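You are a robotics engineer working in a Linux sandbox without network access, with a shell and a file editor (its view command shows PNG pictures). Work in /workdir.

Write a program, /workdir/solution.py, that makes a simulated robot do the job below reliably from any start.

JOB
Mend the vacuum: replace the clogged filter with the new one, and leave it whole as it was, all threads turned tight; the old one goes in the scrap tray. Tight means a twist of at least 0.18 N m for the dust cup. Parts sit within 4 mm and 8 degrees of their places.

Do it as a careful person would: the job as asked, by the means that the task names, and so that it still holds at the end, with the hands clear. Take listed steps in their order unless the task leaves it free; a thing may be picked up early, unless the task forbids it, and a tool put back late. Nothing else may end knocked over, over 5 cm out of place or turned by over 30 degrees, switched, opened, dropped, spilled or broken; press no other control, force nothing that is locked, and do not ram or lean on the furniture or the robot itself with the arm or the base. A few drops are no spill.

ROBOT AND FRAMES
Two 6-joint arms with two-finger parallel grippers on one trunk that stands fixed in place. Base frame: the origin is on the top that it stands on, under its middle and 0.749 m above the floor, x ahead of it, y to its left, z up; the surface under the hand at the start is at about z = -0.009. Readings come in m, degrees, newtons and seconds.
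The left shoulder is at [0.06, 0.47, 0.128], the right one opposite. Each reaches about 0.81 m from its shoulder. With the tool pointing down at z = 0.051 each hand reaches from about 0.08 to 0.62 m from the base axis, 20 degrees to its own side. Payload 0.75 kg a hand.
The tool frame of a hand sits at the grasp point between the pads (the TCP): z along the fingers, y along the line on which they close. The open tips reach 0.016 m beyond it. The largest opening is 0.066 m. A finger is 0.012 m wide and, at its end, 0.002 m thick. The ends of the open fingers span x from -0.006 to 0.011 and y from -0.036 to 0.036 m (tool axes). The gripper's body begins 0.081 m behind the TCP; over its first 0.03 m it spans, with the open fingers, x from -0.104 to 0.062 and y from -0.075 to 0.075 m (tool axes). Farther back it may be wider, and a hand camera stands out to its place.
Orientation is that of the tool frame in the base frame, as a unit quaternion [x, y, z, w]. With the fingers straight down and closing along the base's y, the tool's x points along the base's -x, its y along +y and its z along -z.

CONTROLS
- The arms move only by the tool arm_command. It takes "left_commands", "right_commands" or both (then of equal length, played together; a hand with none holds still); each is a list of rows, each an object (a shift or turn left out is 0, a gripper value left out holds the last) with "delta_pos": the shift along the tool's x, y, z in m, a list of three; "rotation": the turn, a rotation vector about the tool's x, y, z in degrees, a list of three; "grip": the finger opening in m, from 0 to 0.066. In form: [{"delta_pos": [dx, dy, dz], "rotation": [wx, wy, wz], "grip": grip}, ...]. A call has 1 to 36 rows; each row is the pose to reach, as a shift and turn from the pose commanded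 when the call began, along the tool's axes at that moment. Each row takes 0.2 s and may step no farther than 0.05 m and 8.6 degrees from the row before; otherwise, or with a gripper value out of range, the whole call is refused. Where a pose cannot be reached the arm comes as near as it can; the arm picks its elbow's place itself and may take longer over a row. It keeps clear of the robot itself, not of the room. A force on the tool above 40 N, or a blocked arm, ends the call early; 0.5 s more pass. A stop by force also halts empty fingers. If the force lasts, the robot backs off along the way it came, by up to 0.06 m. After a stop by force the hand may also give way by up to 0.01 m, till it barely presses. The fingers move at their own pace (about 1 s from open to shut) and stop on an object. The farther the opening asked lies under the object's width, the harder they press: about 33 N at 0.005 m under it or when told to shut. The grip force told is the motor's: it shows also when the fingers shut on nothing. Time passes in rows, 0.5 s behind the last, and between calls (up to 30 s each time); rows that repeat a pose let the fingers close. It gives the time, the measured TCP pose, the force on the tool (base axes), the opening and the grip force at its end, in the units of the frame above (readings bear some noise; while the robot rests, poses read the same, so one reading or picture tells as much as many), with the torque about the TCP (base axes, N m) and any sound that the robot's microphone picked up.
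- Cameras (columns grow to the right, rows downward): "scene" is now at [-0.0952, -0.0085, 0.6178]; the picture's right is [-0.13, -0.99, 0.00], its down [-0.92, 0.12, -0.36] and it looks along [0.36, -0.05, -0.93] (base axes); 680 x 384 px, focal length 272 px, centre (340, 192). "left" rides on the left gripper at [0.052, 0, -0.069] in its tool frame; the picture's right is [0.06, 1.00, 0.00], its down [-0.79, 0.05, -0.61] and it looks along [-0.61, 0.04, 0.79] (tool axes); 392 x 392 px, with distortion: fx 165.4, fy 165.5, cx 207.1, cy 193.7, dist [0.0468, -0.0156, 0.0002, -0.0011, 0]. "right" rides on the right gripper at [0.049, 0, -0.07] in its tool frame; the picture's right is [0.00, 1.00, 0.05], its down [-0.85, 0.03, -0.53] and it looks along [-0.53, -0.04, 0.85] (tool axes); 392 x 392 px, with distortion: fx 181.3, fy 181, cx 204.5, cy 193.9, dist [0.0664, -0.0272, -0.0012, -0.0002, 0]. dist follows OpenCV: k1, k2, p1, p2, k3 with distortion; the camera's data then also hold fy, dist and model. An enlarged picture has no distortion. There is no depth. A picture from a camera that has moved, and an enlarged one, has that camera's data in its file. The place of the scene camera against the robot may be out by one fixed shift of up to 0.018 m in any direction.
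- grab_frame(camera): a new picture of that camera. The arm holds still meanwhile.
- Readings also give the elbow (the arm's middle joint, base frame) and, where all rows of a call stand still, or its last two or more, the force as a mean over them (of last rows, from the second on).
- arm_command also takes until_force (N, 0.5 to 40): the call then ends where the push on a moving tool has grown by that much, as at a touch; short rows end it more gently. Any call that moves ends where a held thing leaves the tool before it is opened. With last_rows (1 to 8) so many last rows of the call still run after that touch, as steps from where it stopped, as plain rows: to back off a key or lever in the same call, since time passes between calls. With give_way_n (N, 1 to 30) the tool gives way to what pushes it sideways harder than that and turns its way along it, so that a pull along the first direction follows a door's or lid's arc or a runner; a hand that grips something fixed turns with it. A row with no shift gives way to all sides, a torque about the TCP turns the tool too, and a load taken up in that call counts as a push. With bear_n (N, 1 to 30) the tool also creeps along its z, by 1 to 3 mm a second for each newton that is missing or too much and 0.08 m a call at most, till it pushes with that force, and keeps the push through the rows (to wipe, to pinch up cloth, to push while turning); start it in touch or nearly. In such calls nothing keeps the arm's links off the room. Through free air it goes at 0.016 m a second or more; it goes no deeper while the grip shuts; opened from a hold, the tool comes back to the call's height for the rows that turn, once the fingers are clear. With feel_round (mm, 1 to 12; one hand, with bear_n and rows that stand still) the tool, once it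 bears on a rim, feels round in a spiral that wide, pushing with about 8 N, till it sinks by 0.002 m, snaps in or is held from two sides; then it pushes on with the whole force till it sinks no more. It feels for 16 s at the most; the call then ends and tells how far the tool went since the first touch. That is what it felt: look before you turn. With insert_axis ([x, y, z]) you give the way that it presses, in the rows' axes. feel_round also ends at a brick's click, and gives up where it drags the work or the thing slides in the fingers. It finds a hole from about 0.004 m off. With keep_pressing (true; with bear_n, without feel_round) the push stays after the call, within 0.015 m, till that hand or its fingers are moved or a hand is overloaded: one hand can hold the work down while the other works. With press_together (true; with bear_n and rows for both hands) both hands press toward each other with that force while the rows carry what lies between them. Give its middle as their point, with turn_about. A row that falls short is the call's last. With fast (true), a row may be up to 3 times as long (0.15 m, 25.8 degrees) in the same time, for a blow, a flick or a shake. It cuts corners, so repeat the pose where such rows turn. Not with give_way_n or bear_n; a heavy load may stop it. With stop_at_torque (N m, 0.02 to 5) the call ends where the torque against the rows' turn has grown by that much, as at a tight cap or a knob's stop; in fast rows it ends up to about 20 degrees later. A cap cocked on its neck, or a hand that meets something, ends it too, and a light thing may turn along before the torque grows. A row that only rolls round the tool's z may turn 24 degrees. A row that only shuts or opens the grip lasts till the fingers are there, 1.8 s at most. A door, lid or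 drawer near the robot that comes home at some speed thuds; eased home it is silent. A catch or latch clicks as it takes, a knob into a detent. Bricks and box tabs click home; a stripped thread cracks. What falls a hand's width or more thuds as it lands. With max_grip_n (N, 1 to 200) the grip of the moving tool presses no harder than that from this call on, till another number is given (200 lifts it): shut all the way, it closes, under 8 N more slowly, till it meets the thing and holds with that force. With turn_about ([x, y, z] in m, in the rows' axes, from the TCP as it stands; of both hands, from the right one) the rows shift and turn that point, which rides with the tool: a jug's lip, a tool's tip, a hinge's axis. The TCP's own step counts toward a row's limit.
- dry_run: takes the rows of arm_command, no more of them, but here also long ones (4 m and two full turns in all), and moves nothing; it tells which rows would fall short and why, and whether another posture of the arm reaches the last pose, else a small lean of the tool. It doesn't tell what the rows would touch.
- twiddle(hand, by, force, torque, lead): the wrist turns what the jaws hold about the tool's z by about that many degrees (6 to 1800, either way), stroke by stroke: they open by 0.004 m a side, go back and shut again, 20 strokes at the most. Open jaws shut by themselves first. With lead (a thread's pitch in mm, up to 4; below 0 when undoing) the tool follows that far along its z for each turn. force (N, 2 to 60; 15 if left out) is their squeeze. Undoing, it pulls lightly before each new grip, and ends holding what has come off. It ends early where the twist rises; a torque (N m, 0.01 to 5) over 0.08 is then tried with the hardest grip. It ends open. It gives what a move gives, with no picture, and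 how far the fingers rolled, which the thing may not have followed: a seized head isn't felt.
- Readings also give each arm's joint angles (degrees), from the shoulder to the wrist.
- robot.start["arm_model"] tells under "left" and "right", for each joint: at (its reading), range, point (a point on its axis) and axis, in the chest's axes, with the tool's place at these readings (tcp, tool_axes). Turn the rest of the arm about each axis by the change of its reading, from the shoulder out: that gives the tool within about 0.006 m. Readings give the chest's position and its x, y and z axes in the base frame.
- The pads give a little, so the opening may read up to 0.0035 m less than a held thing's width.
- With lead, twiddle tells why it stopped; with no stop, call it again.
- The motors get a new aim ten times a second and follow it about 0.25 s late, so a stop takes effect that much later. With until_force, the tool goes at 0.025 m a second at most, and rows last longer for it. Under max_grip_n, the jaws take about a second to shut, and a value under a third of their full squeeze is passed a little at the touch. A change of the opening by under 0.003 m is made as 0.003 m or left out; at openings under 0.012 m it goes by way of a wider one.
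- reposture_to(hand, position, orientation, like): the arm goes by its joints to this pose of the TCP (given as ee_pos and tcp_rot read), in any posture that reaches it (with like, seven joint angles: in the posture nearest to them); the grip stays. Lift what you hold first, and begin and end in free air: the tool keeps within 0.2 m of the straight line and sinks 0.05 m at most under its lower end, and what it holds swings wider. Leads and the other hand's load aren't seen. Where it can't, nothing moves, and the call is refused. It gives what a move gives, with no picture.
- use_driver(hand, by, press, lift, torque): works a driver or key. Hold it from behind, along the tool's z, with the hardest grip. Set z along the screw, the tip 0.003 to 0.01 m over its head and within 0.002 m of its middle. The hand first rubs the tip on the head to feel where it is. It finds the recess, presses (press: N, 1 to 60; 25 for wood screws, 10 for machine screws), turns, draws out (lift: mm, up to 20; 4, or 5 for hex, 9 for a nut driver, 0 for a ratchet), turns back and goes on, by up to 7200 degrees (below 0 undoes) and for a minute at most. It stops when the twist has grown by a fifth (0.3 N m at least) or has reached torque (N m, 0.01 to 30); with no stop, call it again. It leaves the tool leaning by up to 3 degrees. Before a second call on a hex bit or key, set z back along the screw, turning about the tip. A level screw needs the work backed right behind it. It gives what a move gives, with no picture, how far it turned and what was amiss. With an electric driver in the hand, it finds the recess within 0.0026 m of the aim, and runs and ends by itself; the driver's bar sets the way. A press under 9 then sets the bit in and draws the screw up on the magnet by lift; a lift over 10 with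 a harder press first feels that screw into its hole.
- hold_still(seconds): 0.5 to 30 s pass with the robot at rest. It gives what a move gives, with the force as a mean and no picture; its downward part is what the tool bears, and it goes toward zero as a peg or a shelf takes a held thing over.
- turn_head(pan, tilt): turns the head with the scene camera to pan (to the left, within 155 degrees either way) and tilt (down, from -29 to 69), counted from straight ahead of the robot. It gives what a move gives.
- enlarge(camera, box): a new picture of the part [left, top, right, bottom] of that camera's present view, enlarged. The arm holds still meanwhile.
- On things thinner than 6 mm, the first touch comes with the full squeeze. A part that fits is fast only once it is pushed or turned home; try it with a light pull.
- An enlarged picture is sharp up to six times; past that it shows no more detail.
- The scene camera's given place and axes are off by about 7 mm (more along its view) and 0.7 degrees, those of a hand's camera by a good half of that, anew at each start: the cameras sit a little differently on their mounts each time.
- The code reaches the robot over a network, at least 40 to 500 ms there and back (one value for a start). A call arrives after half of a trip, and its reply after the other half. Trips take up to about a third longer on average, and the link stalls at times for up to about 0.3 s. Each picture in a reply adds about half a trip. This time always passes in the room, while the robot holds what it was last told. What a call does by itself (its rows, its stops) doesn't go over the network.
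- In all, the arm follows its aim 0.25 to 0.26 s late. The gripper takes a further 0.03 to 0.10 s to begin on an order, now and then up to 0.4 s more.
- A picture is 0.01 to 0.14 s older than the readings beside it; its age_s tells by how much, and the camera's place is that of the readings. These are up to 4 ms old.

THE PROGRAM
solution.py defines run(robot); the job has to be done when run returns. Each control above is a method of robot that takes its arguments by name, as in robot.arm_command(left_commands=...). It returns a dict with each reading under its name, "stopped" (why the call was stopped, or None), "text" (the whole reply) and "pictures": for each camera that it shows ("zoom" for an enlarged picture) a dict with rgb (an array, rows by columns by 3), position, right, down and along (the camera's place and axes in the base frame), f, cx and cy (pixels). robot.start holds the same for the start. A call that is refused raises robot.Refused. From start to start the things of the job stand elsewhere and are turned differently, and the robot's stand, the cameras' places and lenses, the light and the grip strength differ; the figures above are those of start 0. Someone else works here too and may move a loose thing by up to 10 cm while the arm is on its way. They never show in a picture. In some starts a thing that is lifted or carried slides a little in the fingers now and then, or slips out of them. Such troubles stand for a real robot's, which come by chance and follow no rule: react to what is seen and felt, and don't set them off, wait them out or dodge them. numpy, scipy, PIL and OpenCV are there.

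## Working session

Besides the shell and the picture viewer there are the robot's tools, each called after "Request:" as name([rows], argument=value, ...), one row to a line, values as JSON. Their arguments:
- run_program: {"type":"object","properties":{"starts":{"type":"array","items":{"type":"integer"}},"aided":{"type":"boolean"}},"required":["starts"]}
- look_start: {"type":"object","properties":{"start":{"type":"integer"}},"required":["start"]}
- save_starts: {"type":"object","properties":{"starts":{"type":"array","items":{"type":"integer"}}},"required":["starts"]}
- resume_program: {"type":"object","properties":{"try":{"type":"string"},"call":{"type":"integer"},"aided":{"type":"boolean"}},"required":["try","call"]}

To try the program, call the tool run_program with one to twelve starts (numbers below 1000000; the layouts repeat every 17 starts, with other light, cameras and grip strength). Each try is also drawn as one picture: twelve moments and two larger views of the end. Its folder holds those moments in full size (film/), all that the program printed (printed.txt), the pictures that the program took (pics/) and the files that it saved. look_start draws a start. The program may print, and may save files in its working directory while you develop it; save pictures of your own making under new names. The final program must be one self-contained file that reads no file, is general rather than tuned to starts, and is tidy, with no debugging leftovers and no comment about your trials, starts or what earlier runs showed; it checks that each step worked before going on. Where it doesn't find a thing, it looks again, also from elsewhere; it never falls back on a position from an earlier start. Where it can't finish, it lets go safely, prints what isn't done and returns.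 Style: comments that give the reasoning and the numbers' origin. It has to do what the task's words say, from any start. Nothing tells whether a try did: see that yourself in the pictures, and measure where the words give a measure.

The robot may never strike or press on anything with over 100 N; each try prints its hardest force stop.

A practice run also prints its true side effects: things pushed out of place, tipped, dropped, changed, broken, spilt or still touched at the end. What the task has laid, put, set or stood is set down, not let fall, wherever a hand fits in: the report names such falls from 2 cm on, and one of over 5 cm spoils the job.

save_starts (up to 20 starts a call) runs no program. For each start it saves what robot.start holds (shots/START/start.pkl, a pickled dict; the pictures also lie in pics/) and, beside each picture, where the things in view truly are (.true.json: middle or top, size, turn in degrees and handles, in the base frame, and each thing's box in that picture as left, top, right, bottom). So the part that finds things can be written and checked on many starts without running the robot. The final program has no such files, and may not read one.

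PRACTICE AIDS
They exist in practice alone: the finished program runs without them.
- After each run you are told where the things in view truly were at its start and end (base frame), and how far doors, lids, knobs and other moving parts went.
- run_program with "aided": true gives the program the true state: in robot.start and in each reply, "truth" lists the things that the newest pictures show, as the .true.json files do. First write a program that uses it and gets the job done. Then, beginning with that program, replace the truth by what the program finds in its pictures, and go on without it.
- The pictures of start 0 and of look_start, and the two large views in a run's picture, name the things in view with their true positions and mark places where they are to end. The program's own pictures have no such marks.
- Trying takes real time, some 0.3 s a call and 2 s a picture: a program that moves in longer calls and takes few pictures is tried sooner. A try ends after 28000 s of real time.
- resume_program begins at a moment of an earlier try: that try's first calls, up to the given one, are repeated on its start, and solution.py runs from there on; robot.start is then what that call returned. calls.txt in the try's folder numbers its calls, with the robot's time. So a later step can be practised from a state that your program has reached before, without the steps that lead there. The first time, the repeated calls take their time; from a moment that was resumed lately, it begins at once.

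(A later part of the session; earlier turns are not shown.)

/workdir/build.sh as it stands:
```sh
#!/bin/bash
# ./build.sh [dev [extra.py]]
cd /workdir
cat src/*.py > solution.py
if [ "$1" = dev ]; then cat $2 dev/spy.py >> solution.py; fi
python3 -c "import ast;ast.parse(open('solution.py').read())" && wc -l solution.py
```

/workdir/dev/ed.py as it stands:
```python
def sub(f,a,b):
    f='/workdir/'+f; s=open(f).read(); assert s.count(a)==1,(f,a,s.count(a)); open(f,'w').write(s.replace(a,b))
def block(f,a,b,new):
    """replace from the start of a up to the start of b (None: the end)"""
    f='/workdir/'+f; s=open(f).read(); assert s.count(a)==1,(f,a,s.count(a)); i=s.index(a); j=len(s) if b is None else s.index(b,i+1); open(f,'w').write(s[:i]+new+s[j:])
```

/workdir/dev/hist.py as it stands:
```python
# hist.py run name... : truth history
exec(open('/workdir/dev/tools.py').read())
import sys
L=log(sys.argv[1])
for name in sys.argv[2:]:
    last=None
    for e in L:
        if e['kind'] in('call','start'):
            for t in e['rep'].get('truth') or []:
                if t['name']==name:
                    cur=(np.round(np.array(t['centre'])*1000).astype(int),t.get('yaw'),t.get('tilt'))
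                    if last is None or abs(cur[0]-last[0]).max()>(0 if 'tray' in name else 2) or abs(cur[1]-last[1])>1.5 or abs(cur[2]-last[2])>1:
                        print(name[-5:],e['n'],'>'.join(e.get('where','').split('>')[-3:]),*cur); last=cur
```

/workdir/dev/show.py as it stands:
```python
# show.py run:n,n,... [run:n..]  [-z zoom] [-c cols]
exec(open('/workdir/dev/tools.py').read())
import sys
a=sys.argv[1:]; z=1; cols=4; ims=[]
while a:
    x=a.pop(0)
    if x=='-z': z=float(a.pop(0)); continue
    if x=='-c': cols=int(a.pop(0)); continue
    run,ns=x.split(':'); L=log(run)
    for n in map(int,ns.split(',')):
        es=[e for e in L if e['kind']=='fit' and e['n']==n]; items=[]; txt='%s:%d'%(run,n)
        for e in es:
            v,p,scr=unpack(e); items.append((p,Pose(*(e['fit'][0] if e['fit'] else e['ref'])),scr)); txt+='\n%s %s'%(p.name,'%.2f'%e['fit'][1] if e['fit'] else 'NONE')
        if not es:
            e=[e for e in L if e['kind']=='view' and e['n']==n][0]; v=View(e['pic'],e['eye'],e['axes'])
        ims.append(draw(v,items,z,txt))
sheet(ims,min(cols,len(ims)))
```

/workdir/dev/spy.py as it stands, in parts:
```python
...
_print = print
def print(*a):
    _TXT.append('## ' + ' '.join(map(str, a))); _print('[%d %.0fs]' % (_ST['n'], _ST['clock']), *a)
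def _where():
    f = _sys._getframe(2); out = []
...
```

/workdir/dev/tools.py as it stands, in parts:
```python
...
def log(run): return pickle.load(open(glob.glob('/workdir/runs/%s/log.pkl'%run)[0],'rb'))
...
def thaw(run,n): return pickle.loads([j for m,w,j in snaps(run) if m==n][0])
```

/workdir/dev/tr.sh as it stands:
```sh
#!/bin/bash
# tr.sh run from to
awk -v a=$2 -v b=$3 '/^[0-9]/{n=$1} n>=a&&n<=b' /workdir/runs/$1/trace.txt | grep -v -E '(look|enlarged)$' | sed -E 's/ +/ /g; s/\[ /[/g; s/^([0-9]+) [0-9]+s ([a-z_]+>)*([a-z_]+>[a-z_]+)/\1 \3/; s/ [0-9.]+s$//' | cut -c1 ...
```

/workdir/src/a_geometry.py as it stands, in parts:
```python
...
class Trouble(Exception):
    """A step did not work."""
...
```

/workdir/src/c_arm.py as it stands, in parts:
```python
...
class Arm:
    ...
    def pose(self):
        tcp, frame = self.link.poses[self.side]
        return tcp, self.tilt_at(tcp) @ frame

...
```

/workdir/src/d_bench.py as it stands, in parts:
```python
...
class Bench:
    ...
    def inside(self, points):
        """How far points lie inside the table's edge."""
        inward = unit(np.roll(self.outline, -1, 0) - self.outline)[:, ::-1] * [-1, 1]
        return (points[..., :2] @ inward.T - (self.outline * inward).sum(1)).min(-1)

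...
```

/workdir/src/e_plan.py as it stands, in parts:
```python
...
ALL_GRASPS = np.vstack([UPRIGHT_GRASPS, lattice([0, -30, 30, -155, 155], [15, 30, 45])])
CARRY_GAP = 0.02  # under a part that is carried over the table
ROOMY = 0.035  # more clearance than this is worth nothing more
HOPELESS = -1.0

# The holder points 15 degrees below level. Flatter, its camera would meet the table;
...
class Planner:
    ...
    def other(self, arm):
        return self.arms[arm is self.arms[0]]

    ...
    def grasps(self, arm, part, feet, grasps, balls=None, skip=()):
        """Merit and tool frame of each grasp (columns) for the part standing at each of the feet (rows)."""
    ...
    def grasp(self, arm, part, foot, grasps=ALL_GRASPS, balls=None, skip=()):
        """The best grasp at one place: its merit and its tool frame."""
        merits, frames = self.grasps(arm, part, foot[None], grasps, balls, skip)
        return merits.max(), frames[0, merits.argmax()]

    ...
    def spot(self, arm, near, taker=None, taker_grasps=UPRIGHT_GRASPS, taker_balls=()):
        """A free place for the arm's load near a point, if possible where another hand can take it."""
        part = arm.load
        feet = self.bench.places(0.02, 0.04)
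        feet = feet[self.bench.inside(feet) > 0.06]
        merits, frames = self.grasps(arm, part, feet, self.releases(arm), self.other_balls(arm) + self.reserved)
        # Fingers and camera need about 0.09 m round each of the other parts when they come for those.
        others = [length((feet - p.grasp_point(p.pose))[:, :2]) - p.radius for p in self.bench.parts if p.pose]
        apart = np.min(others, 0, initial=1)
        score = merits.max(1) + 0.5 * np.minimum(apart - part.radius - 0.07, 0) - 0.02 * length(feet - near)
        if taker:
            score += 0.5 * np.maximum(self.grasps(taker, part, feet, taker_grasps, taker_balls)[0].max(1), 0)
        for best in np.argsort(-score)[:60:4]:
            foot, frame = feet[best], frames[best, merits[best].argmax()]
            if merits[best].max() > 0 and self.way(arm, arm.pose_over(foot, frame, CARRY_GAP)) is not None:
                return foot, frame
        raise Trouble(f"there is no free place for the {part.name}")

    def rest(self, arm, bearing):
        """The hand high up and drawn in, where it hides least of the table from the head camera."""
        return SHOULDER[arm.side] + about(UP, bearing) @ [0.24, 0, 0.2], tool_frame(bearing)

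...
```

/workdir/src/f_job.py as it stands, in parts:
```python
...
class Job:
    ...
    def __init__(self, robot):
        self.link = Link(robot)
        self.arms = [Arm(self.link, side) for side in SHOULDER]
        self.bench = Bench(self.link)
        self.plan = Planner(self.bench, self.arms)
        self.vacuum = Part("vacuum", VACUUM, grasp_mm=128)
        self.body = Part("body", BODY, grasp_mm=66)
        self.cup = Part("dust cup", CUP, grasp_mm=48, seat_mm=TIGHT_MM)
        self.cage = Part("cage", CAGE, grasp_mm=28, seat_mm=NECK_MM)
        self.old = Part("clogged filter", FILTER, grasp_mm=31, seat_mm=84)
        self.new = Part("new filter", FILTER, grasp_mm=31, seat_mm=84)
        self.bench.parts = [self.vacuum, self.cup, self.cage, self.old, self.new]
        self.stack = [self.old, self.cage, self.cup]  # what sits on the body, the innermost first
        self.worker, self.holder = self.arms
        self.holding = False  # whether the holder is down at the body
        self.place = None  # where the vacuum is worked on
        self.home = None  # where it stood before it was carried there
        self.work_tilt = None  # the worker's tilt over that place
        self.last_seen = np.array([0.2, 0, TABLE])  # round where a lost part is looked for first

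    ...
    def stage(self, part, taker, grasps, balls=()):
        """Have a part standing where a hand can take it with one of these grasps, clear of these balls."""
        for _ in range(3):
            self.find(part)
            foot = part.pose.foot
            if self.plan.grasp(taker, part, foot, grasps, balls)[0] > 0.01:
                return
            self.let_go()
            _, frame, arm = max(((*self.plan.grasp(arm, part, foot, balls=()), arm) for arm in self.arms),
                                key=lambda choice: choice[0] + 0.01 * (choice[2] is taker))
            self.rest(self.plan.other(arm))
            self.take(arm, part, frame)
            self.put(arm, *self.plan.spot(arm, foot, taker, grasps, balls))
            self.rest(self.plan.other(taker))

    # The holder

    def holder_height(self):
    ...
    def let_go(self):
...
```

Request:
run_program(starts=[1,2,5,6,8,10], aided=true)

```text
start 1: the program ran to its end; ended at 626 s after 332 calls; force stops 0; side effects: none; picture: runs/020_start1/film.png
truly, at the start (base frame, m): vacuum body middle [0.204, -0.076, 0.048], turned -118.0 degrees; new filter middle [0.153, -0.208, 0.023], turned 69.0 degrees; steel filter cage middle [0.204, -0.076, 0.12], turned -118.0 degrees; dust cup middle [0.204, -0.076, 0.139], turned -118.0 degrees; clogged filter middle [0.204, -0.076, 0.113], turned -118.0 degrees; scrap tray inside top [0.115, 0.217, 0.003], turned -89.0 degrees; vacuum leaflet middle [0.353, 0.049, 0.129], turned -79.0 degrees; scrap tray middle [0.115, 0.217, 0.012], turned -89.0 degrees
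truly, at the end (base frame, m): vacuum body middle [0.201, -0.076, 0.048], turned -118.0 degrees; new filter middle [0.201, -0.076, 0.113], turned 123.0 degrees; steel filter cage middle [0.202, -0.076, 0.12], turned -154.0 degrees; dust cup middle [0.201, -0.076, 0.139], turned -113.0 degrees; clogged filter middle [-0.177, -0.079, 0.023], turned -102.0 degrees; scrap tray inside top [0.115, 0.217, 0.003], turned -89.0 degrees; scrap tray middle [0.115, 0.217, 0.012], turned -89.0 degrees; vacuum leaflet middle [0.353, 0.049, 0.129], turned -79.0 degrees
[167 339s] proud new filter -0.0005490073287959529
[173 346s] sits (array([-0.0004,  0.0005, -0.0018]), 0.4216697628697831)
[201 392s] proud cage 0.0007869845973483558
[207 400s] sits (array([-0.0003, -0.0003,  0.0008]), 0.36609826428906905)
[235 448s] proud dust cup -0.0017489867373564616
[240 455s] sits (array([0.0002, 0.    , 0.0002]), 0.1540884427497224)
[288 562s] top up [0, 0.21, 0.32, 0.4, 0.39]
[295 571s] turned 479.4997708794075 4.235814064759702e-05
[303 596s] Trouble: the left arm has no clear way.
[308 601s] Trouble: the left arm has no clear way.
[313 606s] Trouble: the left arm has no clear way.
[318 611s] Trouble: the left arm has no clear way.
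[323 616s] Trouble: the left arm has no clear way.
[328 621s] Trouble: the left arm has no clear way.
[332 626s] Not done: put the clogged filter in the scrap tray; leave the vacuum in its place.

start 2: the program ran to its end; ended at 516 s after 320 calls; force stops 0; side effects: none; picture: runs/020_start2/film.png
truly, at the start (base frame, m): vacuum body middle [0.174, -0.064, 0.04], turned -87.0 degrees; new filter middle [0.072, -0.117, 0.016], turned 15.0 degrees; steel filter cage middle [0.174, -0.064, 0.112], turned -87.0 degrees; dust cup middle [0.174, -0.064, 0.132], turned 39.0 degrees; scrap tray inside top [0.437, 0.265, -0.005], turned -130.0 degrees; vacuum leaflet middle [0.39, -0.083, 0.119], turned -102.0 degrees; scrap tray middle [0.437, 0.265, 0.005], turned -130.0 degrees
truly, at the end (base frame, m): vacuum body middle [0.175, -0.065, 0.04], turned -86.0 degrees; new filter middle [0.176, -0.065, 0.105], turned 29.0 degrees; steel filter cage middle [0.176, -0.064, 0.112], turned -88.0 degrees; dust cup middle [0.175, -0.065, 0.131], turned 37.0 degrees; clogged filter middle [-0.174, -0.083, 0.016], turned -66.0 degrees; scrap tray inside top [0.437, 0.265, -0.005], turned -130.0 degrees; vacuum leaflet middle [0.39, -0.083, 0.119], turned -102.0 degrees; scrap tray middle [0.437, 0.265, 0.005], turned -130.0 degrees
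[169 287s] proud new filter -0.0010115861414044525
[176 293s] sits (array([ 0.    ,  0.0002, -0.002 ]), 0.5337255312012669)
[197 328s] proud cage 0.001143776842346636
[203 334s] sits (array([0.0006, 0.001 , 0.0005]), 0.37572610377899707)
[227 367s] proud dust cup 0.006403820750821063
[230 370s] felt -0.001395105164915894
[235 376s] sits (array([ 0.0002, -0.0001,  0.0003]), 0.12050090451082698)
[276 464s] top up [0, 0.33, 0.43]
[283 472s] turned 496.4456966001586 9.458604942461091e-05
[291 495s] Trouble: the left arm has no clear way.
[296 498s] Trouble: the left arm has no clear way.
[301 502s] Trouble: the left arm has no clear way.
[306 505s] Trouble: the left arm has no clear way.
[311 509s] Trouble: the left arm has no clear way.
[316 513s] Trouble: the left arm has no clear way.
[320 516s] Not done: put the clogged filter in the scrap tray; leave the vacuum in its place.

start 5: the program ran to its end; ended at 653 s after 372 calls; force stops 0; side effects: none; picture: runs/020_start5/film.png
truly, at the start (base frame, m): vacuum body middle [0.362, -0.136, 0.042], turned -52.0 degrees; new filter middle [0.333, -0.333, 0.021], turned 89.0 degrees; steel filter cage middle [0.362, -0.136, 0.104], turned -52.0 degrees; dust cup middle [0.362, -0.136, 0.122], turned 95.0 degrees; clogged filter middle [0.362, -0.136, 0.098], turned -52.0 degrees; scrap tray inside top [0.241, 0.288, 0.003], turned -73.0 degrees; vacuum leaflet middle [0.54, 0.112, 0.122], turned -75.0 degrees; scrap tray middle [0.241, 0.288, 0.013], turned -73.0 degrees
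truly, at the end (base frame, m): vacuum body middle [0.364, -0.135, 0.042], turned -53.0 degrees; new filter middle [0.363, -0.135, 0.098], turned 179.0 degrees; steel filter cage middle [0.363, -0.135, 0.104], turned -51.0 degrees; dust cup middle [0.364, -0.135, 0.121], turned 121.0 degrees; clogged filter middle [0.242, 0.289, 0.024], turned -51.0 degrees; scrap tray inside top [0.242, 0.287, 0.003], turned -73.0 degrees; scrap tray middle [0.242, 0.287, 0.013], turned -73.0 degrees
[180 312s] proud new filter -0.001264939402795262
[186 320s] sits (array([-0.0008,  0.0007, -0.0024]), 0.8885681758929557)
[193 328s] Trouble: the cage is not where it was.
[250 432s] proud cage 0.0005755856050324165
[257 440s] sits (array([-0.    ,  0.0003,  0.0006]), 0.519664725592866)
[280 475s] proud dust cup 0.005856589064574175
[283 480s] felt -0.0014438655104402065
[289 487s] sits (array([-0.    , -0.0001, -0.0005]), 0.1687887244227521)
[328 571s] top up [0, 0.31, 0.4, 0.33]
[334 579s] turned 459.7675272457551 -2.8503634112664322e-05
[361 636s] red 56 1.0

start 6: the program ran to its end; ended at 1796 s after 898 calls; force stops 0; side effects: none; picture: runs/020_start6/film.png
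truly, at the start (base frame, m): vacuum body middle [0.215, -0.2, 0.043], turned -71.0 degrees; new filter middle [0.377, -0.047, 0.02], turned -23.0 degrees; steel filter cage middle [0.215, -0.2, 0.113], turned -71.0 degrees; dust cup middle [0.215, -0.2, 0.133], turned 43.0 degrees; clogged filter middle [0.215, -0.2, 0.107], turned -71.0 degrees; scrap tray inside top [0.264, 0.463, -0.001], turned -65.0 degrees; vacuum leaflet middle [0.558, 0.072, 0.122], turned -75.0 degrees
truly, at the end (base frame, m): vacuum body middle [0.212, -0.201, 0.043], turned -71.0 degrees; new filter middle [0.213, -0.201, 0.107], turned 26.0 degrees; steel filter cage middle [0.213, -0.2, 0.113], turned -67.0 degrees; dust cup middle [0.212, -0.201, 0.132], turned 82.0 degrees; clogged filter middle [0.342, -0.259, 0.02], turned -133.0 degrees; scrap tray inside top [0.264, 0.463, -0.001], turned -65.0 degrees; scrap tray middle [0.264, 0.463, 0.009], turned -65.0 degrees
[171 342s] proud new filter -0.0010816680613238705
[177 349s] sits (array([ 0.0004,  0.0002, -0.0021]), 0.801088927812112)
[201 390s] proud cage -0.0031565760652289
[207 396s] sits (array([0.0004, 0.0013, 0.0007]), 0.500047992611405)
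[233 441s] proud dust cup -0.0022021657911048542
[238 448s] sits (array([-0.    , -0.0001, -0.0001]), 0.06842667962338798)
[274 533s] top up [0, 0.29, 0.33, 0.38]
[280 541s] turned 447.3313513925558 -0.00035337264779965183
[383 753s] Trouble: the fingers did not shut on the clogged filter.
[483 957s] Trouble: the fingers did not shut on the clogged filter.
[583 1160s] Trouble: the fingers did not shut on the clogged filter.
[687 1366s] Trouble: the fingers did not shut on the clogged filter.
[791 1574s] Trouble: the fingers did not shut on the clogged filter.
[892 1779s] Trouble: the fingers did not shut on the clogged filter.
[898 1796s] Not done: put the clogged filter in the scrap tray; leave the vacuum in its place.

start 8: the program ran to its end; ended at 646 s after 389 calls; force stops 0; side effects: none; picture: runs/020_start8/film.png
truly, at the start (base frame, m): vacuum body middle [0.136, -0.286, 0.035], turned -172.0 degrees; new filter middle [0.166, 0.082, 0.013], turned -111.0 degrees; steel filter cage middle [0.136, -0.286, 0.102], turned -172.0 degrees; dust cup middle [0.136, -0.286, 0.119], turned -172.0 degrees; clogged filter middle [0.136, -0.286, 0.095], turned -172.0 degrees; scrap tray inside top [0.313, 0.34, -0.006], turned -109.0 degrees; scrap tray middle [0.313, 0.34, 0.004], turned -109.0 degrees
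truly, at the end (base frame, m): vacuum body middle [0.156, -0.234, 0.035], turned -171.0 degrees; new filter middle [0.157, -0.234, 0.095], turned -93.0 degrees; steel filter cage middle [0.156, -0.234, 0.102], turned -164.0 degrees; dust cup middle [0.156, -0.234, 0.119], turned -178.0 degrees; clogged filter middle [-0.167, -0.108, 0.013], turned -146.0 degrees; scrap tray inside top [0.313, 0.34, -0.006], turned -109.0 degrees; scrap tray middle [0.313, 0.34, 0.004], turned -109.0 degrees
[222 385s] proud new filter -0.0008688271603468634
[228 391s] sits (array([ 0.0001,  0.0002, -0.002 ]), 0.5135902014718059)
[253 428s] proud cage 0.0006039272502015164
[259 434s] sits (array([0.0009, 0.0007, 0.0004]), 0.3850805352734663)
[290 474s] proud dust cup -0.0003819027422714283
[296 480s] sits (array([ 0.0001, -0.0002,  0.0003]), 0.14464070265926782)
[345 594s] top up [0, 0.33, 0.34]
[352 601s] turned 635.6362771848477 0.00017052843409302854
[360 624s] Trouble: the left arm has no clear way.
[365 628s] Trouble: the left arm has no clear way.
[370 632s] Trouble: the left arm has no clear way.
[375 635s] Trouble: the left arm has no clear way.
[380 639s] Trouble: the left arm has no clear way.
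[385 643s] Trouble: the left arm has no clear way.
[389 646s] Not done: put the clogged filter in the scrap tray; leave the vacuum in its place.

start 10: the program ran to its end; ended at 827 s after 436 calls; force stops 0; side effects: none; picture: runs/020_start10/film.png
truly, at the start (base frame, m): vacuum body middle [0.321, -0.26, 0.043], turned -95.0 degrees; new filter middle [0.407, -0.326, 0.019], turned -140.0 degrees; steel filter cage middle [0.321, -0.26, 0.114], turned -95.0 degrees; dust cup middle [0.321, -0.26, 0.132], turned -95.0 degrees; clogged filter middle [0.321, -0.26, 0.107], turned -95.0 degrees; scrap tray inside top [0.134, 0.255, -0.001], turned -91.0 degrees; scrap tray middle [0.134, 0.255, 0.009], turned -91.0 degrees
truly, at the end (base frame, m): vacuum body middle [0.32, -0.261, 0.043], turned -95.0 degrees; new filter middle [0.32, -0.261, 0.107], turned -12.0 degrees; steel filter cage middle [0.319, -0.261, 0.114], turned -79.0 degrees; dust cup middle [0.32, -0.261, 0.132], turned -100.0 degrees; clogged filter middle [0.134, 0.25, 0.023], turned -102.0 degrees; scrap tray inside top [0.135, 0.253, -0.001], turned -91.0 degrees; scrap tray middle [0.135, 0.253, 0.009], turned -91.0 degrees
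[184 346s] Trouble: the new filter is not where it was.
[259 484s] proud new filter -0.0009112309191253026
[265 491s] sits (array([ 0.0002,  0.0005, -0.0017]), 0.5370396471765253)
[284 527s] proud cage 0.001201214067408654
[291 534s] sits (array([0.0003, 0.0007, 0.0008]), 0.40024306798037074)
[316 578s] proud dust cup 0.006509008001210612
[319 585s] felt -0.001817393738138745
[325 592s] sits (array([ 0.0001, -0.0001,  0.0001]), 0.06746092115939212)
[370 696s] top up [0, 0.23, 0.24, 0.28, 0.36, 0.34]
[376 705s] turned 488.6094367342741 -6.638294052571658e-05
[400 763s] red 49 1.0
```

```bash
cd /workdir && python3 dev/hist.py 020_start5 'steel filter cage' | sed -n 1,14p; dev/tr.sh 020_start5 188 200 200; echo; python3 dev/hist.py 020_start10 'new filter' | head -5; dev/tr.sh 020_start10 10 36 160; dev/tr.sh 020_start10 180 186 200
```

```text
 cage 0  [ 362 -136  104] -52.0 0
 cage 110 remove>shift>go [ 362 -136  116] -51.0 0
 cage 111 remove>go [ 363 -137  163] -51.0 1
 cage 114 put>bring>travel [ 259 -256   39] -122.0 2
 cage 117 put>set_down>go [ 258 -257   26] -122.0 2
 cage 119 put>set_down>press_down [ 259 -256   21] -122.0 2
 cage 121 put>set_down>press_down [ 259 -256   19] -122.0 0
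 cage 190 take>hover>travel [ 190 -320   19] -122.0 0
 cage 237 take>shift>go [ 191 -319   40] -121.0 0
 cage 239 insert>bring>travel [ 364 -138  168] -51.0 1
 cage 242 insert>settle>go [ 365 -136  145] -51.0 2
 cage 245 insert>settle>go [ 365 -136  109] -51.0 1
 cage 248 insert>press_down>go [ 365 -136  105] -51.0 1
 cage 306 tighten>regrip>settle [ 364 -135  104] -49.0 0
 fit vacuum: q0.72 foot [364.8 -140.9 -2. ] d [-0.3 0.1 -0.2] ax [-0.1 -0. ]
190 hover>travel r [264. -258.5 83.3] F[1 1 5] T-0.04 w65.7 g0 {cage [190 -320 19] t0 y-122.0}
 fit cage: NONE
 fit cage: NONE
## RAISED in install>take>hover>sight
## Trouble: the cage is not where it was.
194 relax>reposture r [263.9 -257.7 83. ] F[-2 -1 -4] T0.03 w65.7 g0
195 recover>grip r [263.9 -257.7 83. ] F[-3 -1 -4] T0.04 w65.7 g0
196 rise>go r [263.9 -257.8 233.3] F[2 -1 -8] T-0.01 w65.7 g0
197 rest>travel r [299.7 -470.4 328.9] F[1 1 -8] T0.02 w65.7 g0
198 shift>go l [357.3 -140.1 62.7] F[1 -1 0] T0.05 w45.0 g25
199 let_go>grip l [357.1 -140.2 62.5] F[2 -3 -4] T0.05 w66.0 g0
200 let_go>go l [318.6 -58.7 60. ] F[5 -12 -8] T0.01 w66.0 g0

ilter 0  [ 407 -326   19] -140.0 0
ilter 182 take>hover>travel [ 328 -381   19] -137.0 0
ilter 241 take>shift>go [ 329 -381   39] -137.0 0
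ilter 243 insert>bring>travel [ 313 -195  147] -15.0 0
ilter 246 insert>settle>go [ 314 -194  125] -15.0 0
11 relax>reposture r [352.5 -456.9 270.5] F[2 -2 3] T-0.01 w66.0 g0
12 rest>travel r [300.5 -469.8 327.3] F[2 1 -8] T-0.08 w66.0 g0
13 calibrate>grip r [300.2 -470.4 328. ] F[1 0 -8] T-0.02 w30.0 g0
15 calibrate>grip r [299.9 -470.4 328.3] F[4 1 -2] T0.0 w66.0 g0
17 survey>overview
18 find_tray>overview
19 search>overview
 fit vacuum: q0.84 foot [304.3 -249.1 25.6] d [-23.7 14.9 31.6] ax [-0.6 0.2]
21 search>overview
 fit vacuum: q0.83 foot [325.5 -262.4 -6.4] d [-6.5 5.6 -0.4] ax [-0.6 0.2]
23 search>overview
 fit new filter: NONE
 fit new filter: NONE
 fit new filter: NONE
 fit new filter: NONE
 fit new filter: NONE
 fit new filter: NONE
30 search>travel r [247.9 -322.1 328.6] F[4 1 2] T0.02 w66.0 g0 {leaflet [498 -51 123] t0 y-79.0}
 fit new filter: q0.94 foot [400.7 -332.5 -15.6] d [24.7 -0.5 -9.6] ax [1.2 -0.5]
33 rest>travel r [299.3 -468.2 329.5] F[-9 2 -11] T0.01 w66.0 g0
34 hover>travel r [326.1 -262.9 230. ] F[-11 -7 -7] T-0.04 w66.0 g0
 fit vacuum: q0.85 foot [319.1 -260.7 -6.5] d [-6.1 1.5 -0.5] ax [0.2 0. ]
36 hover>go r [320.3 -260. 218.8] F[11 8 6] T0.01 w66.0 g0
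180 hover>travel r [313.6 -197.4 136.5] F[2 1 6] T0.03 w66.0 g0
 fit vacuum: q0.89 foot [312.5 -194.4 -5.5] d [0.2 1.9 -0.2] ax [-0. -0.6]
182 hover>travel r [408.6 -335.1 80.3] F[2 1 7] T-0.04 w66.0 g0 {new filter [328 -381 19] t0 y-137.0}
 fit new filter: NONE
 fit new filter: NONE
## RAISED in install>take>hover>sight
## Trouble: the new filter is not where it was.
185 relax>reposture r [408.6 -335.2 80.2] F[4 1 0] T0.01 w66.0 g0
186 recover>grip r [408.6 -335.2 80.2] F[3 1 0] T0.0 w66.0 g0
```

```bash
cd /workdir && dev/tr.sh 020_start6 286 384 190 | grep -v -E 'press_down|settle|release' | cut -c1-170 | sed -n '1,14p;52,80p'
```

```text
286 let_go>reposture l [110.3 232.3 322.5] F[2 -2 -8] T-0.06 w65.9 g0
287 rest>travel l [299.6 469.4 330. ] F[-1 -2 -9] T-0.05 w65.9 g0
288 find_tray>overview
289 hover>travel r [337.9 -257.8 84.9] F[1 0 5] T0.05 w65.7 g0
 fit clogged filter: q0.84 foot [339.7 -258.9 -6.1] d [0.8 -0.1 -0.1] ax [-0.6 0.2]
291 clasp>go r [339.1 -258.7 26.8] F[2 1 6] T-0.07 w65.7 g0
 fit clogged filter: q0.88 foot [340. -259.5 -4.6] d [1.2 -1. 1.6] ax [-0.2 0.4]
295 clasp>grip r [339.1 -259.4 25.9] F[2 2 6] T0.02 w30.7 g33
296 shift>go r [338.7 -259.1 45.7] F[0 0 -8] T-0.02 w30.7 g33 {clogged filter [340 -260 39] t0 y-135.0}
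 fit clogged filter: q0.84 foot [339.8 -259.1 14.8] d [0.4 -0.3 -0.4] ax [-0.4 0.4]
299 bring>travel r [340.6 -259.1 45.2] F[-5 -3 3] T0.06 w30.7 g33 {clogged filter [342 -260 39] t0 y-136.0}
 fit clogged filter: q0.85 foot [341.3 -258.8 14.5] d [0. 0.2 0.1] ax [-0.3 -0. ]
301 set_down>go r [340.1 -259.3 33. ] F[1 1 5] T0.02 w30.7 g32 {clogged filter [341 -260 26] t1 y-136.0}
 fit clogged filter: q0.87 foot [340.7 -257.7 -5.8] d [-1.5 1. -1.1] ax [-0. 0.2]
## Trouble: the fingers did not shut on the clogged filter.
384 relax>reposture l [285.1 -106.2 11.2] F[2 -3 1] T-0.03 w0.0 g23
```

```bash
cd /workdir && python3 - <<'E'
exec(open('/workdir/dev/ed.py').read())
f='src/e_plan.py'
sub(f,'''        feet = feet[self.bench.inside(feet) > 0.06]
''','''        feet = feet[(self.bench.inside(feet) > 0.06) & (feet[:, 0] > 0.01)]  # the mast bars the way behind it
''')
sub(f,'''            score += 0.5 * np.maximum(self.grasps(taker, part, feet, taker_grasps, taker_balls)[0].max(1), 0)
''','''            taken = self.grasps(taker, part, feet, taker_grasps, taker_balls)[0].max(1)
            score += (taken > FAIR + 0.004) * (merits.max(1) > FAIR) * (0.03 + 0.5 * taken)
''')
sub(f,'''ROOMY = 0.035  # more clearance than this is worth nothing more
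HOPELESS = -1.0
''','''# Merits are clearances between balls that stand some 15 mm proud of what they cover.
ROOMY = 0.035  # more than this is worth nothing more
FAIR = 0.008
CRAMPED = -0.015  # the least that may be tried
HOPELESS = -1.0
''')
f='src/f_job.py'
sub(f,'''            if self.plan.grasp(taker, part, foot, grasps, balls)[0] > 0.01:
                return
            self.let_go()
            _, frame, arm = max(((*self.plan.grasp(arm, part, foot, balls=()), arm) for arm in self.arms),
                                key=lambda choice: choice[0] + 0.01 * (choice[2] is taker))
''','''            if self.plan.grasp(taker, part, foot, grasps, balls)[0] > FAIR:
                return
            self.let_go()
            merit, frame, arm = max(((*self.plan.grasp(arm, part, foot, balls=()), arm) for arm in self.arms),
                                    key=lambda choice: choice[0] + 0.01 * (choice[2] is taker))
            if merit < CRAMPED:
                break
''')
sub(f,'''            self.rest(self.plan.other(taker))

''','''            self.rest(self.plan.other(taker))
        raise Trouble(f"the {part.name} is out of reach")

''')
s=open(f).read().replace('seat_mm=84)','seat_mm=83)'); open(f,'w').write(s)
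sub('dev/spy.py',"""_TXT.append('## ' + ' '.join(map(str, a))); _print(""","""_TXT.append('## ' + ' '.join(map(str, a)))
    if str(a[0])[0].isupper(): _print(""")
E
./build.sh dev
```

```text
1811 solution.py
```

Request:
run_program(starts=[9,11,12,13,14,15,16,23], aided=true)

```text
start 9: the program ran to its end; ended at 177 s after 98 calls; force stops 0; side effects: none; picture: runs/021_start9/film.png
truly, at the start (base frame, m): vacuum body middle [0.259, -0.031, 0.039], turned -55.0 degrees; new filter middle [0.19, -0.461, 0.017], turned 54.0 degrees; steel filter cage middle [0.259, -0.031, 0.102], turned -55.0 degrees; dust cup middle [0.259, -0.031, 0.118], turned -55.0 degrees; clogged filter middle [0.259, -0.031, 0.096], turned -55.0 degrees; scrap tray inside top [0.358, 0.288, 0.0], turned -96.0 degrees; vacuum leaflet middle [0.517, -0.146, 0.121], turned -100.0 degrees; scrap tray middle [0.358, 0.288, 0.009], turned -96.0 degrees
truly, at the end (base frame, m): vacuum body middle [0.208, -0.122, 0.039], turned -54.0 degrees; new filter middle [0.19, -0.461, 0.017], turned 54.0 degrees; steel filter cage middle [0.208, -0.122, 0.102], turned -55.0 degrees; dust cup middle [0.208, -0.122, 0.118], turned -54.0 degrees; clogged filter middle [0.207, -0.122, 0.096], turned -52.0 degrees; scrap tray inside top [0.358, 0.288, 0.0], turned -96.0 degrees; scrap tray middle [0.358, 0.288, 0.009], turned -96.0 degrees
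[52 82s] Trouble: the right arm was stopped: out of reach.
[60 98s] Trouble: the right arm was stopped: out of reach.
[68 115s] Trouble: the right arm was stopped: out of reach.
[76 132s] Trouble: the right arm was stopped: out of reach.
[84 148s] Trouble: the right arm was stopped: out of reach.
[92 165s] Trouble: the right arm was stopped: out of reach.
[98 177s] Not done: get the work place ready; take the dust cup off; take the cage off; take the clogged filter off; fit the new filter; fit the cage; fit the dust cup; turn the dust cup tight; put the clogged filter in the scrap tray; leave the vacuum in its place.

start 11: the program ran to its end; ended at 650 s after 400 calls; force stops 0; side effects: none; picture: runs/021_start11/film.png
truly, at the start (base frame, m): vacuum body middle [0.306, -0.255, 0.04], turned -122.0 degrees; new filter middle [0.286, -0.068, 0.017], turned -24.0 degrees; steel filter cage middle [0.306, -0.255, 0.108], turned -122.0 degrees; dust cup middle [0.306, -0.255, 0.126], turned -45.0 degrees; clogged filter middle [0.306, -0.255, 0.101], turned -122.0 degrees; scrap tray inside top [0.258, 0.075, -0.003], turned 166.0 degrees
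truly, at the end (base frame, m): vacuum body middle [0.307, -0.256, 0.04], turned -122.0 degrees; new filter middle [0.307, -0.256, 0.101], turned -45.0 degrees; steel filter cage middle [0.307, -0.256, 0.108], turned -123.0 degrees; dust cup middle [0.307, -0.256, 0.126], turned -148.0 degrees; clogged filter middle [0.26, 0.087, 0.021], turned -107.0 degrees; scrap tray inside top [0.258, 0.075, -0.003], turned 166.0 degrees

start 12: the program ran to its end; ended at 706 s after 409 calls; force stops 0; side effects: none; picture: runs/021_start12/film.png
truly, at the start (base frame, m): vacuum body middle [0.1, -0.078, 0.039], turned -136.0 degrees; new filter middle [0.079, -0.186, 0.018], turned -82.0 degrees; steel filter cage middle [0.1, -0.078, 0.103], turned -136.0 degrees; dust cup middle [0.1, -0.078, 0.12], turned -35.0 degrees; scrap tray inside top [0.215, 0.225, 0.0], turned -131.0 degrees; vacuum leaflet middle [0.345, -0.17, 0.125], turned -131.0 degrees; scrap tray middle [0.215, 0.225, 0.009], turned -131.0 degrees
truly, at the end (base frame, m): vacuum body middle [0.1, -0.079, 0.039], turned -136.0 degrees; new filter middle [0.1, -0.079, 0.096], turned 170.0 degrees; steel filter cage middle [0.1, -0.078, 0.103], turned -143.0 degrees; dust cup middle [0.1, -0.079, 0.119], turned -146.0 degrees; clogged filter middle [0.219, 0.219, 0.021], turned -74.0 degrees; scrap tray inside top [0.216, 0.224, 0.0], turned -131.0 degrees; vacuum leaflet middle [0.345, -0.17, 0.125], turned -131.0 degrees; scrap tray middle [0.216, 0.224, 0.009], turned -131.0 degrees

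start 13: the program ran to its end; ended at 763 s after 442 calls; force stops 0; side effects: none; picture: runs/021_start13/film.png
truly, at the start (base frame, m): vacuum body middle [0.316, -0.323, 0.039], turned -59.0 degrees; new filter middle [0.235, -0.501, 0.016], turned -126.0 degrees; steel filter cage middle [0.316, -0.323, 0.105], turned -59.0 degrees; dust cup middle [0.316, -0.323, 0.123], turned 53.0 degrees; clogged filter middle [0.316, -0.323, 0.098], turned -59.0 degrees; scrap tray inside top [0.109, 0.276, -0.003], turned -134.0 degrees
truly, at the end (base frame, m): vacuum body middle [0.315, -0.324, 0.039], turned -60.0 degrees; new filter middle [0.315, -0.324, 0.098], turned -67.0 degrees; steel filter cage middle [0.315, -0.325, 0.105], turned -83.0 degrees; dust cup middle [0.315, -0.324, 0.122], turned 18.0 degrees; clogged filter middle [0.107, 0.271, 0.02], turned -65.0 degrees; scrap tray inside top [0.109, 0.274, -0.003], turned -134.0 degrees; scrap tray middle [0.109, 0.274, 0.007], turned -134.0 degrees
[183 319s] Trouble: the new filter is not where it was.

start 14: the program ran to its end; ended at 721 s after 393 calls; force stops 0; side effects: none; picture: runs/021_start14/film.png
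truly, at the start (base frame, m): vacuum body middle [0.135, -0.243, 0.044], turned -81.0 degrees; new filter middle [0.088, -0.278, 0.021], turned 104.0 degrees; steel filter cage middle [0.135, -0.243, 0.112], turned -81.0 degrees; dust cup middle [0.135, -0.243, 0.13], turned -81.0 degrees; clogged filter middle [0.135, -0.243, 0.106], turned -81.0 degrees; scrap tray inside top [0.272, 0.273, 0.002], turned -92.0 degrees; vacuum leaflet middle [0.482, -0.267, 0.121], turned -97.0 degrees; scrap tray middle [0.272, 0.273, 0.012], turned -92.0 degrees
truly, at the end (base frame, m): vacuum body middle [0.137, -0.244, 0.044], turned -84.0 degrees; steel filter cage middle [0.136, -0.245, 0.112], turned -73.0 degrees; dust cup middle [0.137, -0.244, 0.13], turned -40.0 degrees; clogged filter middle [0.274, 0.275, 0.025], turned -113.0 degrees; scrap tray inside top [0.273, 0.273, 0.002], turned -92.0 degrees; vacuum leaflet middle [0.482, -0.267, 0.121], turned -97.0 degrees; scrap tray middle [0.273, 0.273, 0.012], turned -92.0 degrees
[40 50s] Trouble: the vacuum has slid in the fingers.

start 15: the program ran to its end; ended at 786 s after 438 calls; force stops 0; side effects: none; picture: runs/021_start15/film.png
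truly, at the start (base frame, m): vacuum body middle [0.46, -0.122, 0.036], turned -179.0 degrees; new filter middle [0.253, -0.272, 0.013], turned -160.0 degrees; steel filter cage middle [0.46, -0.122, 0.102], turned -179.0 degrees; dust cup middle [0.46, -0.122, 0.12], turned -139.0 degrees; clogged filter middle [0.46, -0.122, 0.096], turned -179.0 degrees; scrap tray inside top [0.175, -0.075, -0.005], turned 139.0 degrees; scrap tray middle [0.175, -0.075, 0.004], turned 139.0 degrees; vacuum leaflet middle [0.648, -0.068, 0.115], turned -97.0 degrees
truly, at the end (base frame, m): vacuum body middle [0.458, -0.129, 0.036], turned 180.0 degrees; new filter middle [0.458, -0.129, 0.096], turned -58.0 degrees; steel filter cage middle [0.459, -0.129, 0.102], turned -176.0 degrees; dust cup middle [0.458, -0.129, 0.119], turned -154.0 degrees; clogged filter middle [0.173, -0.076, 0.017], turned 138.0 degrees; scrap tray inside top [0.175, -0.074, -0.005], turned 139.0 degrees
[379 666s] Trouble: the vacuum is not between the fingers.
[391 690s] Trouble: the vacuum is not between the fingers.
[403 714s] Trouble: the vacuum is not between the fingers.
[414 738s] Trouble: the vacuum is not between the fingers.

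start 16: the program ran to its end; ended at 653 s after 375 calls; force stops 0; side effects: none; picture: runs/021_start16/film.png
truly, at the start (base frame, m): vacuum body middle [0.298, -0.003, 0.042], turned -81.0 degrees; new filter middle [0.286, -0.196, 0.02], turned -50.0 degrees; steel filter cage middle [0.298, -0.003, 0.108], turned -81.0 degrees; dust cup middle [0.298, -0.003, 0.126], turned 6.0 degrees; clogged filter middle [0.298, -0.003, 0.102], turned -81.0 degrees; scrap tray inside top [0.109, 0.183, 0.001], turned -89.0 degrees; vacuum leaflet middle [0.519, -0.044, 0.127], turned -100.0 degrees; scrap tray middle [0.109, 0.183, 0.011], turned -89.0 degrees
truly, at the end (base frame, m): vacuum body middle [0.297, -0.006, 0.042], turned -81.0 degrees; new filter middle [0.297, -0.006, 0.102], turned 7.0 degrees; steel filter cage middle [0.297, -0.006, 0.108], turned -86.0 degrees; dust cup middle [0.297, -0.006, 0.125], turned 15.0 degrees; clogged filter middle [0.113, 0.181, 0.024], turned -84.0 degrees; scrap tray inside top [0.109, 0.181, 0.001], turned -89.0 degrees

start 23: the program ran to its end; ended at 536 s after 274 calls; force stops 0; side effects: none; picture: runs/021_start23/film.png
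truly, at the start (base frame, m): vacuum body middle [0.215, -0.2, 0.043], turned -71.0 degrees; new filter middle [0.377, -0.047, 0.02], turned -23.0 degrees; steel filter cage middle [0.215, -0.2, 0.113], turned -71.0 degrees; dust cup middle [0.215, -0.2, 0.133], turned 43.0 degrees; clogged filter middle [0.215, -0.2, 0.107], turned -71.0 degrees; scrap tray inside top [0.264, 0.463, -0.001], turned -65.0 degrees; scrap tray middle [0.264, 0.463, 0.009], turned -65.0 degrees
truly, at the end (base frame, m): vacuum body middle [0.231, -0.127, 0.043], turned -75.0 degrees; new filter middle [0.377, -0.047, 0.02], turned -23.0 degrees; steel filter cage middle [0.113, -0.231, 0.015], turned 98.0 degrees; dust cup middle [0.07, -0.297, 0.049], turned 163.0 degrees; clogged filter middle [0.106, -0.232, 0.014], turned 99.0 degrees; scrap tray inside top [0.264, 0.463, -0.001], turned -65.0 degrees; scrap tray middle [0.264, 0.463, 0.009], turned -65.0 degrees
[81 154s] Trouble: the dust cup has swung in the fingers.
[124 230s] Trouble: the cage is not to be seen on the body.
[139 267s] Trouble: the vacuum is not where it was.
[169 324s] Trouble: the cage is not to be seen on the body.
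[202 386s] Trouble: the cage is not to be seen on the body.
[233 447s] Trouble: the cage is not to be seen on the body.
[264 508s] Trouble: the cage is not to be seen on the body.
[274 536s] Not done: take the cage off; take the clogged filter off; fit the new filter; fit the cage; fit the dust cup; turn the dust cup tight; put the clogged filter in the scrap tray; leave the vacuum in its place.
```

```bash
cd /workdir && dev/tr.sh 021_start23 70 100 330 | grep -v -E 'press_down'
```

```text
70 unscrew>go r [208.4 -200.2 134.9] F[-3 -4 -2] T-0.05 w52.7 g25 {dust cup [214 -200 137] t1 y121.0}
71 regrip>grip r [208.4 -200.2 134.9] F[-4 -5 -4] T-0.01 w65.7 g0 {dust cup [213 -201 136] t0 y120.0}
72 settle>go r [208.6 -200.3 132.6] F[2 4 5] T0.02 w65.7 g0
73 regrip>grip r [208.7 -200.4 132.5] F[3 4 5] T0.02 w51.2 g25
74 shift>go r [208.3 -200.4 133.1] F[-2 -2 -6] T0.03 w51.2 g25
75 unscrew>go r [208.3 -199.7 135.2] F[0 4 -3] T0.0 w51.2 g25 {dust cup [214 -200 138] t0 y-130.0}
76 shift>go r [208.7 -200.4 142.5] F[1 0 -8] T-0.01 w51.2 g25 {dust cup [215 -201 146] t0 y-130.0}
77 shift>go r [208.8 -200.7 153.8] F[0 1 -9] T-0.03 w51.2 g25 {dust cup [215 -201 157] t0 y-130.0}
78 remove>go r [208.3 -200.1 212.5] F[1 1 -8] T0.01 w52.1 g25 {dust cup [214 -200 195] t2 y-131.0}
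 fit dust cup: q0.27 foot [208. -199.9 161.8] d [0. 0.1 -0.1] ax [0. -0.2]
 fit dust cup: q0.73 foot [210. -200.5 141.8] d [7.7 -2.9 -20.5] ax [-2.1 0.8]
80 bring>travel r [99.2 -278.5 90.4] F[-4 -2 13] T0.1 w51.5 g25 !! None {'heard': 'thud'} {cage [119 -244 15] t89 y114.0} {dust cup [107 -276 78] t19 y151.0} {clogged filter [113 -247 13] t90 y114.0}
 fit dust cup: q0.13 foot [99.4 -275.9 20.2] d [0. -0. 0.2] ax [0.2 -1.2]
 fit dust cup: NONE
 fit dust cup: q0.67 foot [103.7 -258.9 28. ] d [-9.1 -46. -40.7] ax [-4.3 -19.2]
## RAISED in remove>put>bring
## Trouble: the dust cup has swung in the fingers.
82 relax>reposture r [99.3 -278.7 90.2] F[2 2 -2] T0.02 w51.2 g25
 fit dust cup: q0.68 foot [104.2 -259.2 27.8] d [0.4 -0.2 -0.3] ax [-4.6 -19. ]
 fit dust cup: q0.67 foot [104.2 -259.2 27.8] d [-1.2 -7.5 -3.2] ax [-4.6 -19. ]
84 bring>travel r [60.6 -299.9 82. ] F[0 -9 -3] T-0.05 w51.5 g25 {cage [113 -231 15] t89 y98.0} {dust cup [70 -300 71] t10 y162.0} {clogged filter [106 -232 14] t90 y99.0}
 fit dust cup: q0.21 foot [61.2 -301.6 17.3] d [0.2 0.3 0.6] ax [-0.5 -0.5]
 fit dust cup: q0.65 foot [61.4 -294.3 18.4] d [0.4 -0.4 1.4] ax [-0.6 -8.4]
86 set_down>go r [60.1 -298.9 68.2] F[0 -10 -2] T-0.05 w51.5 g25 {dust cup [70 -300 58] t2 y163.0}
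92 release>grip r [60.2 -298.3 55.8] F[0 1 6] T0.01 w66.0 g0
93 release>go r [60.8 -297.3 136.5] F[-1 1 -8] T-0.03 w66.0 g0
 fit dust cup: q0.80 foot [57.4 -299.9 -5.1] d [-3.3 0.3 -0.6] ax [1.1 -0.1]
95 rest>travel r [300. -469.3 328.8] F[-8 2 -11] T-0.03 w66.0 g0
96 shift>go l [204.3 -207.3 57. ] F[1 -6 0] T-0.05 w51.5 g25
97 let_go>grip l [202.5 -207.5 56.4] F[-1 -5 -4] T0.02 w66.0 g0
98 let_go>go l [186.4 -118.5 54. ] F[3 -14 -8] T0.08 w66.0 g0
99 let_go>go l [186. -119.1 154. ] F[0 1 -9] T0.02 w66.0 g0
100 let_go>reposture l [110.7 232.8 323.3] F[1 -1 -8] T-0.09 w66.0 g0
```

```bash
cd /workdir && dev/tr.sh 021_start9 46 52 400; dev/tr.sh 021_start15 372 380 200; dev/tr.sh 021_start14 36 42 200
```

```text
46 set_down>press_down r [209.8 -120.2 110.9] F[1 4 14] T0.05 w47.4 g30 {cage [209 -119 102] t2 y-54.0} {dust cup [210 -118 119] t2 y-54.0} {clogged filter [209 -119 96] t2 y-54.0}
47 release>grip r [209.8 -120. 111. ] F[1 2 2] T0.0 w64.5 g0 {body [208 -122 39] t0 y-54.0} {cage [208 -122 102] t0 y-55.0} {dust cup [208 -122 118] t0 y-54.0} {clogged filter [207 -122 96] t0 y-52.0}
48 release>go r [210.4 -120.4 198.1] F[1 2 -7] T0.05 w64.5 g0
 fit vacuum: q0.88 foot [206.3 -123.2 -7.9] d [-3.2 -3. -0.7] ax [0. 0.1]
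50 hover>travel r [194.9 -462. 201.8] F[-6 1 -6] T0.0 w64.5 g0
51 hover>travel r [195.7 -462.5 100.9] F[-2 1 7] T-0.01 w64.5 g0
52 relax>reposture r [196.1 -462.4 100.7] F[-4 0 -4] T0.01 w64.5 g0
## RAISED in get_ready>stage>take>hover>travel
## Trouble: the right arm was stopped: out of reach.
 fit vacuum: q0.91 foot [386.5 -176.8 -8.8] d [-8.9 2.6 1.1] ax [0.4 1. ]
374 hover>go r [388.6 -173.8 204.8] F[2 1 6] T-0.07 w65.9 g0
 fit vacuum: q0.87 foot [388.3 -172.1 -8.7] d [0.4 0.9 0.1] ax [-0.2 -0.2]
377 clasp>go r [387.6 -172.5 117.5] F[2 1 6] T-0.06 w65.9 g0
 fit vacuum: NONE
## RAISED in tidy>take>clasp
## Trouble: the vacuum is not between the fingers.
380 relax>reposture l [299.3 468.9 330.1] F[-2 0 -3] T-0.03 w65.7 g0
 fit vacuum: q0.80 foot [134. -238.4 -2.7] d [-0.5 0.8 -0. ] ax [0.2 -0. ]
37 clasp>settle r [135. -238.9 126.9] F[-1 0 4] T0.0 w66.0 g0
38 clasp>grip r [135.4 -239.1 126.9] F[1 2 5] T-0.03 w51.3 g30 {body [136 -244 45] t0 y-81.0} {cage [136 -244 113] t0 y-81.0}
39 shift>go r [135.3 -238.4 146.1] F[0 2 -3] T0.04 w51.3 g30 {cage [134 -245 113] t1 y-77.0}
 fit vacuum: q0.16 foot [135.5 -238.4 16.3] d [-0.1 -0.3 -0.2] ax [-0.2 -0. ]
 fit vacuum: q0.70 foot [135.7 -240.7 -2.5] d [-4.6 -17.7 -20. ] ax [-0.5 0.2]
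## RAISED in get_ready>set_up>take
## Trouble: the vacuum has slid in the fingers.
41 relax>reposture l [299.8 471.1 329.3] F[-2 -1 -5] T0.01 w66.0 g0
42 recover>grip l [299.8 471.1 329.3] F[-2 -1 -5] T-0.03 w66.0 g0
```

```bash
cd /workdir && python3 - <<'E'
exec(open('dev/tools.py').read())
L=log('021_start9')
for e in L:
    if e['kind']=='call' and e['n'] in (51,): print([l for l in e['rep']['text'].split('\n') if 'reach' in l or 'right_joint' in l], len(e['args']['right_commands']))
j=thaw('021_start9',52); a=j.arms[1]
m,fr=j.plan.grasps(a,j.new,j.new.pose.foot[None],ALL_GRASPS,()); print(j.new.pose.foot,[(tuple(g),round(x,3)) for g,x in zip(ALL_GRASPS,m[0]) if x>-.05])
L=log('021_start23')
e=[e for e in L if e['kind']=='call' and e['n']==80][0]; print(np.array([r['delta_pos'] for r in e['args']['right_commands']])[:9]*1000)
E
python3 dev/show.py -z 1.3 -c 3 021_start15:379,391,425; dev/tr.sh 021_start15 422 428
```

```text
['right_joint angles: [2.4, -40.5, 0.0, 148.8, 0.6, 71.7, -31.2]', "right hand out of reach, approached as far as the arm can: row 8 (row 8: the arm would meet the robot's body; short by 0.007 m and 0.0 degrees)"] 11
[ 0.1956 -0.4623 -0.006 ] [((-150, 0), -0.018), ((-120, 0), -0.005), ((-90, 0), -0.011), ((-60, 0), -0.004), ((-30, 0), 0.001), ((0, 0), -0.004), ((30, 0), 0.001), ((60, 0), -0.004), ((90, 0), -0.011), ((120, 0), -0.005), ((150, 0), -0.018)]
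[[ -1.2707   3.6845   6.1613]
 [ -3.5941   9.7816   8.7049]
 [ -7.0316  19.4405  12.7061]
 [-11.173   32.1535  17.9617]
 [-15.6638  47.2422  24.2674]
 [-20.2124  63.8288  31.4253]
 [-24.5754  80.864   39.2522]
 [-28.5805  97.2098  47.5847]
 [-32.1602 111.7689  56.2784]]
 fit vacuum: q0.89 foot [388.6 -172.5 -8.6] d [0.2 0.1 0.3] ax [-0. -0.]
423 clasp>settle r [389. -171.9 213.7] F[0 1 5] T-0.04 w65.9 g0
424 clasp>go r [388.3 -171.9 118.1] F[2 2 6] T-0.07 w65.9 g0
 fit vacuum: q0.70 foot [385.4 -168.4 -9.5] d [-3.2 4.3 -0.9] ax [0. -0.6]
426 settle>go r [386.1 -170. 115.9] F[2 1 6] T-0.05 w65.9 g0
427 clasp>grip r [385.3 -169.5 114.7] F[1 0 6] T-0.05 w48.3 g33
428 shift>go r [384.3 -170.7 129.8] F[-1 1 -11] T0.07 w48.3 g33 {body [384 -178 51] t1 y180.0} {new filter [385 -178 111] t1 y-57.0} {cage [385 -178 117] t1 y-177.0} {dust cup [385 -177 134] t1 y-154.0}
```

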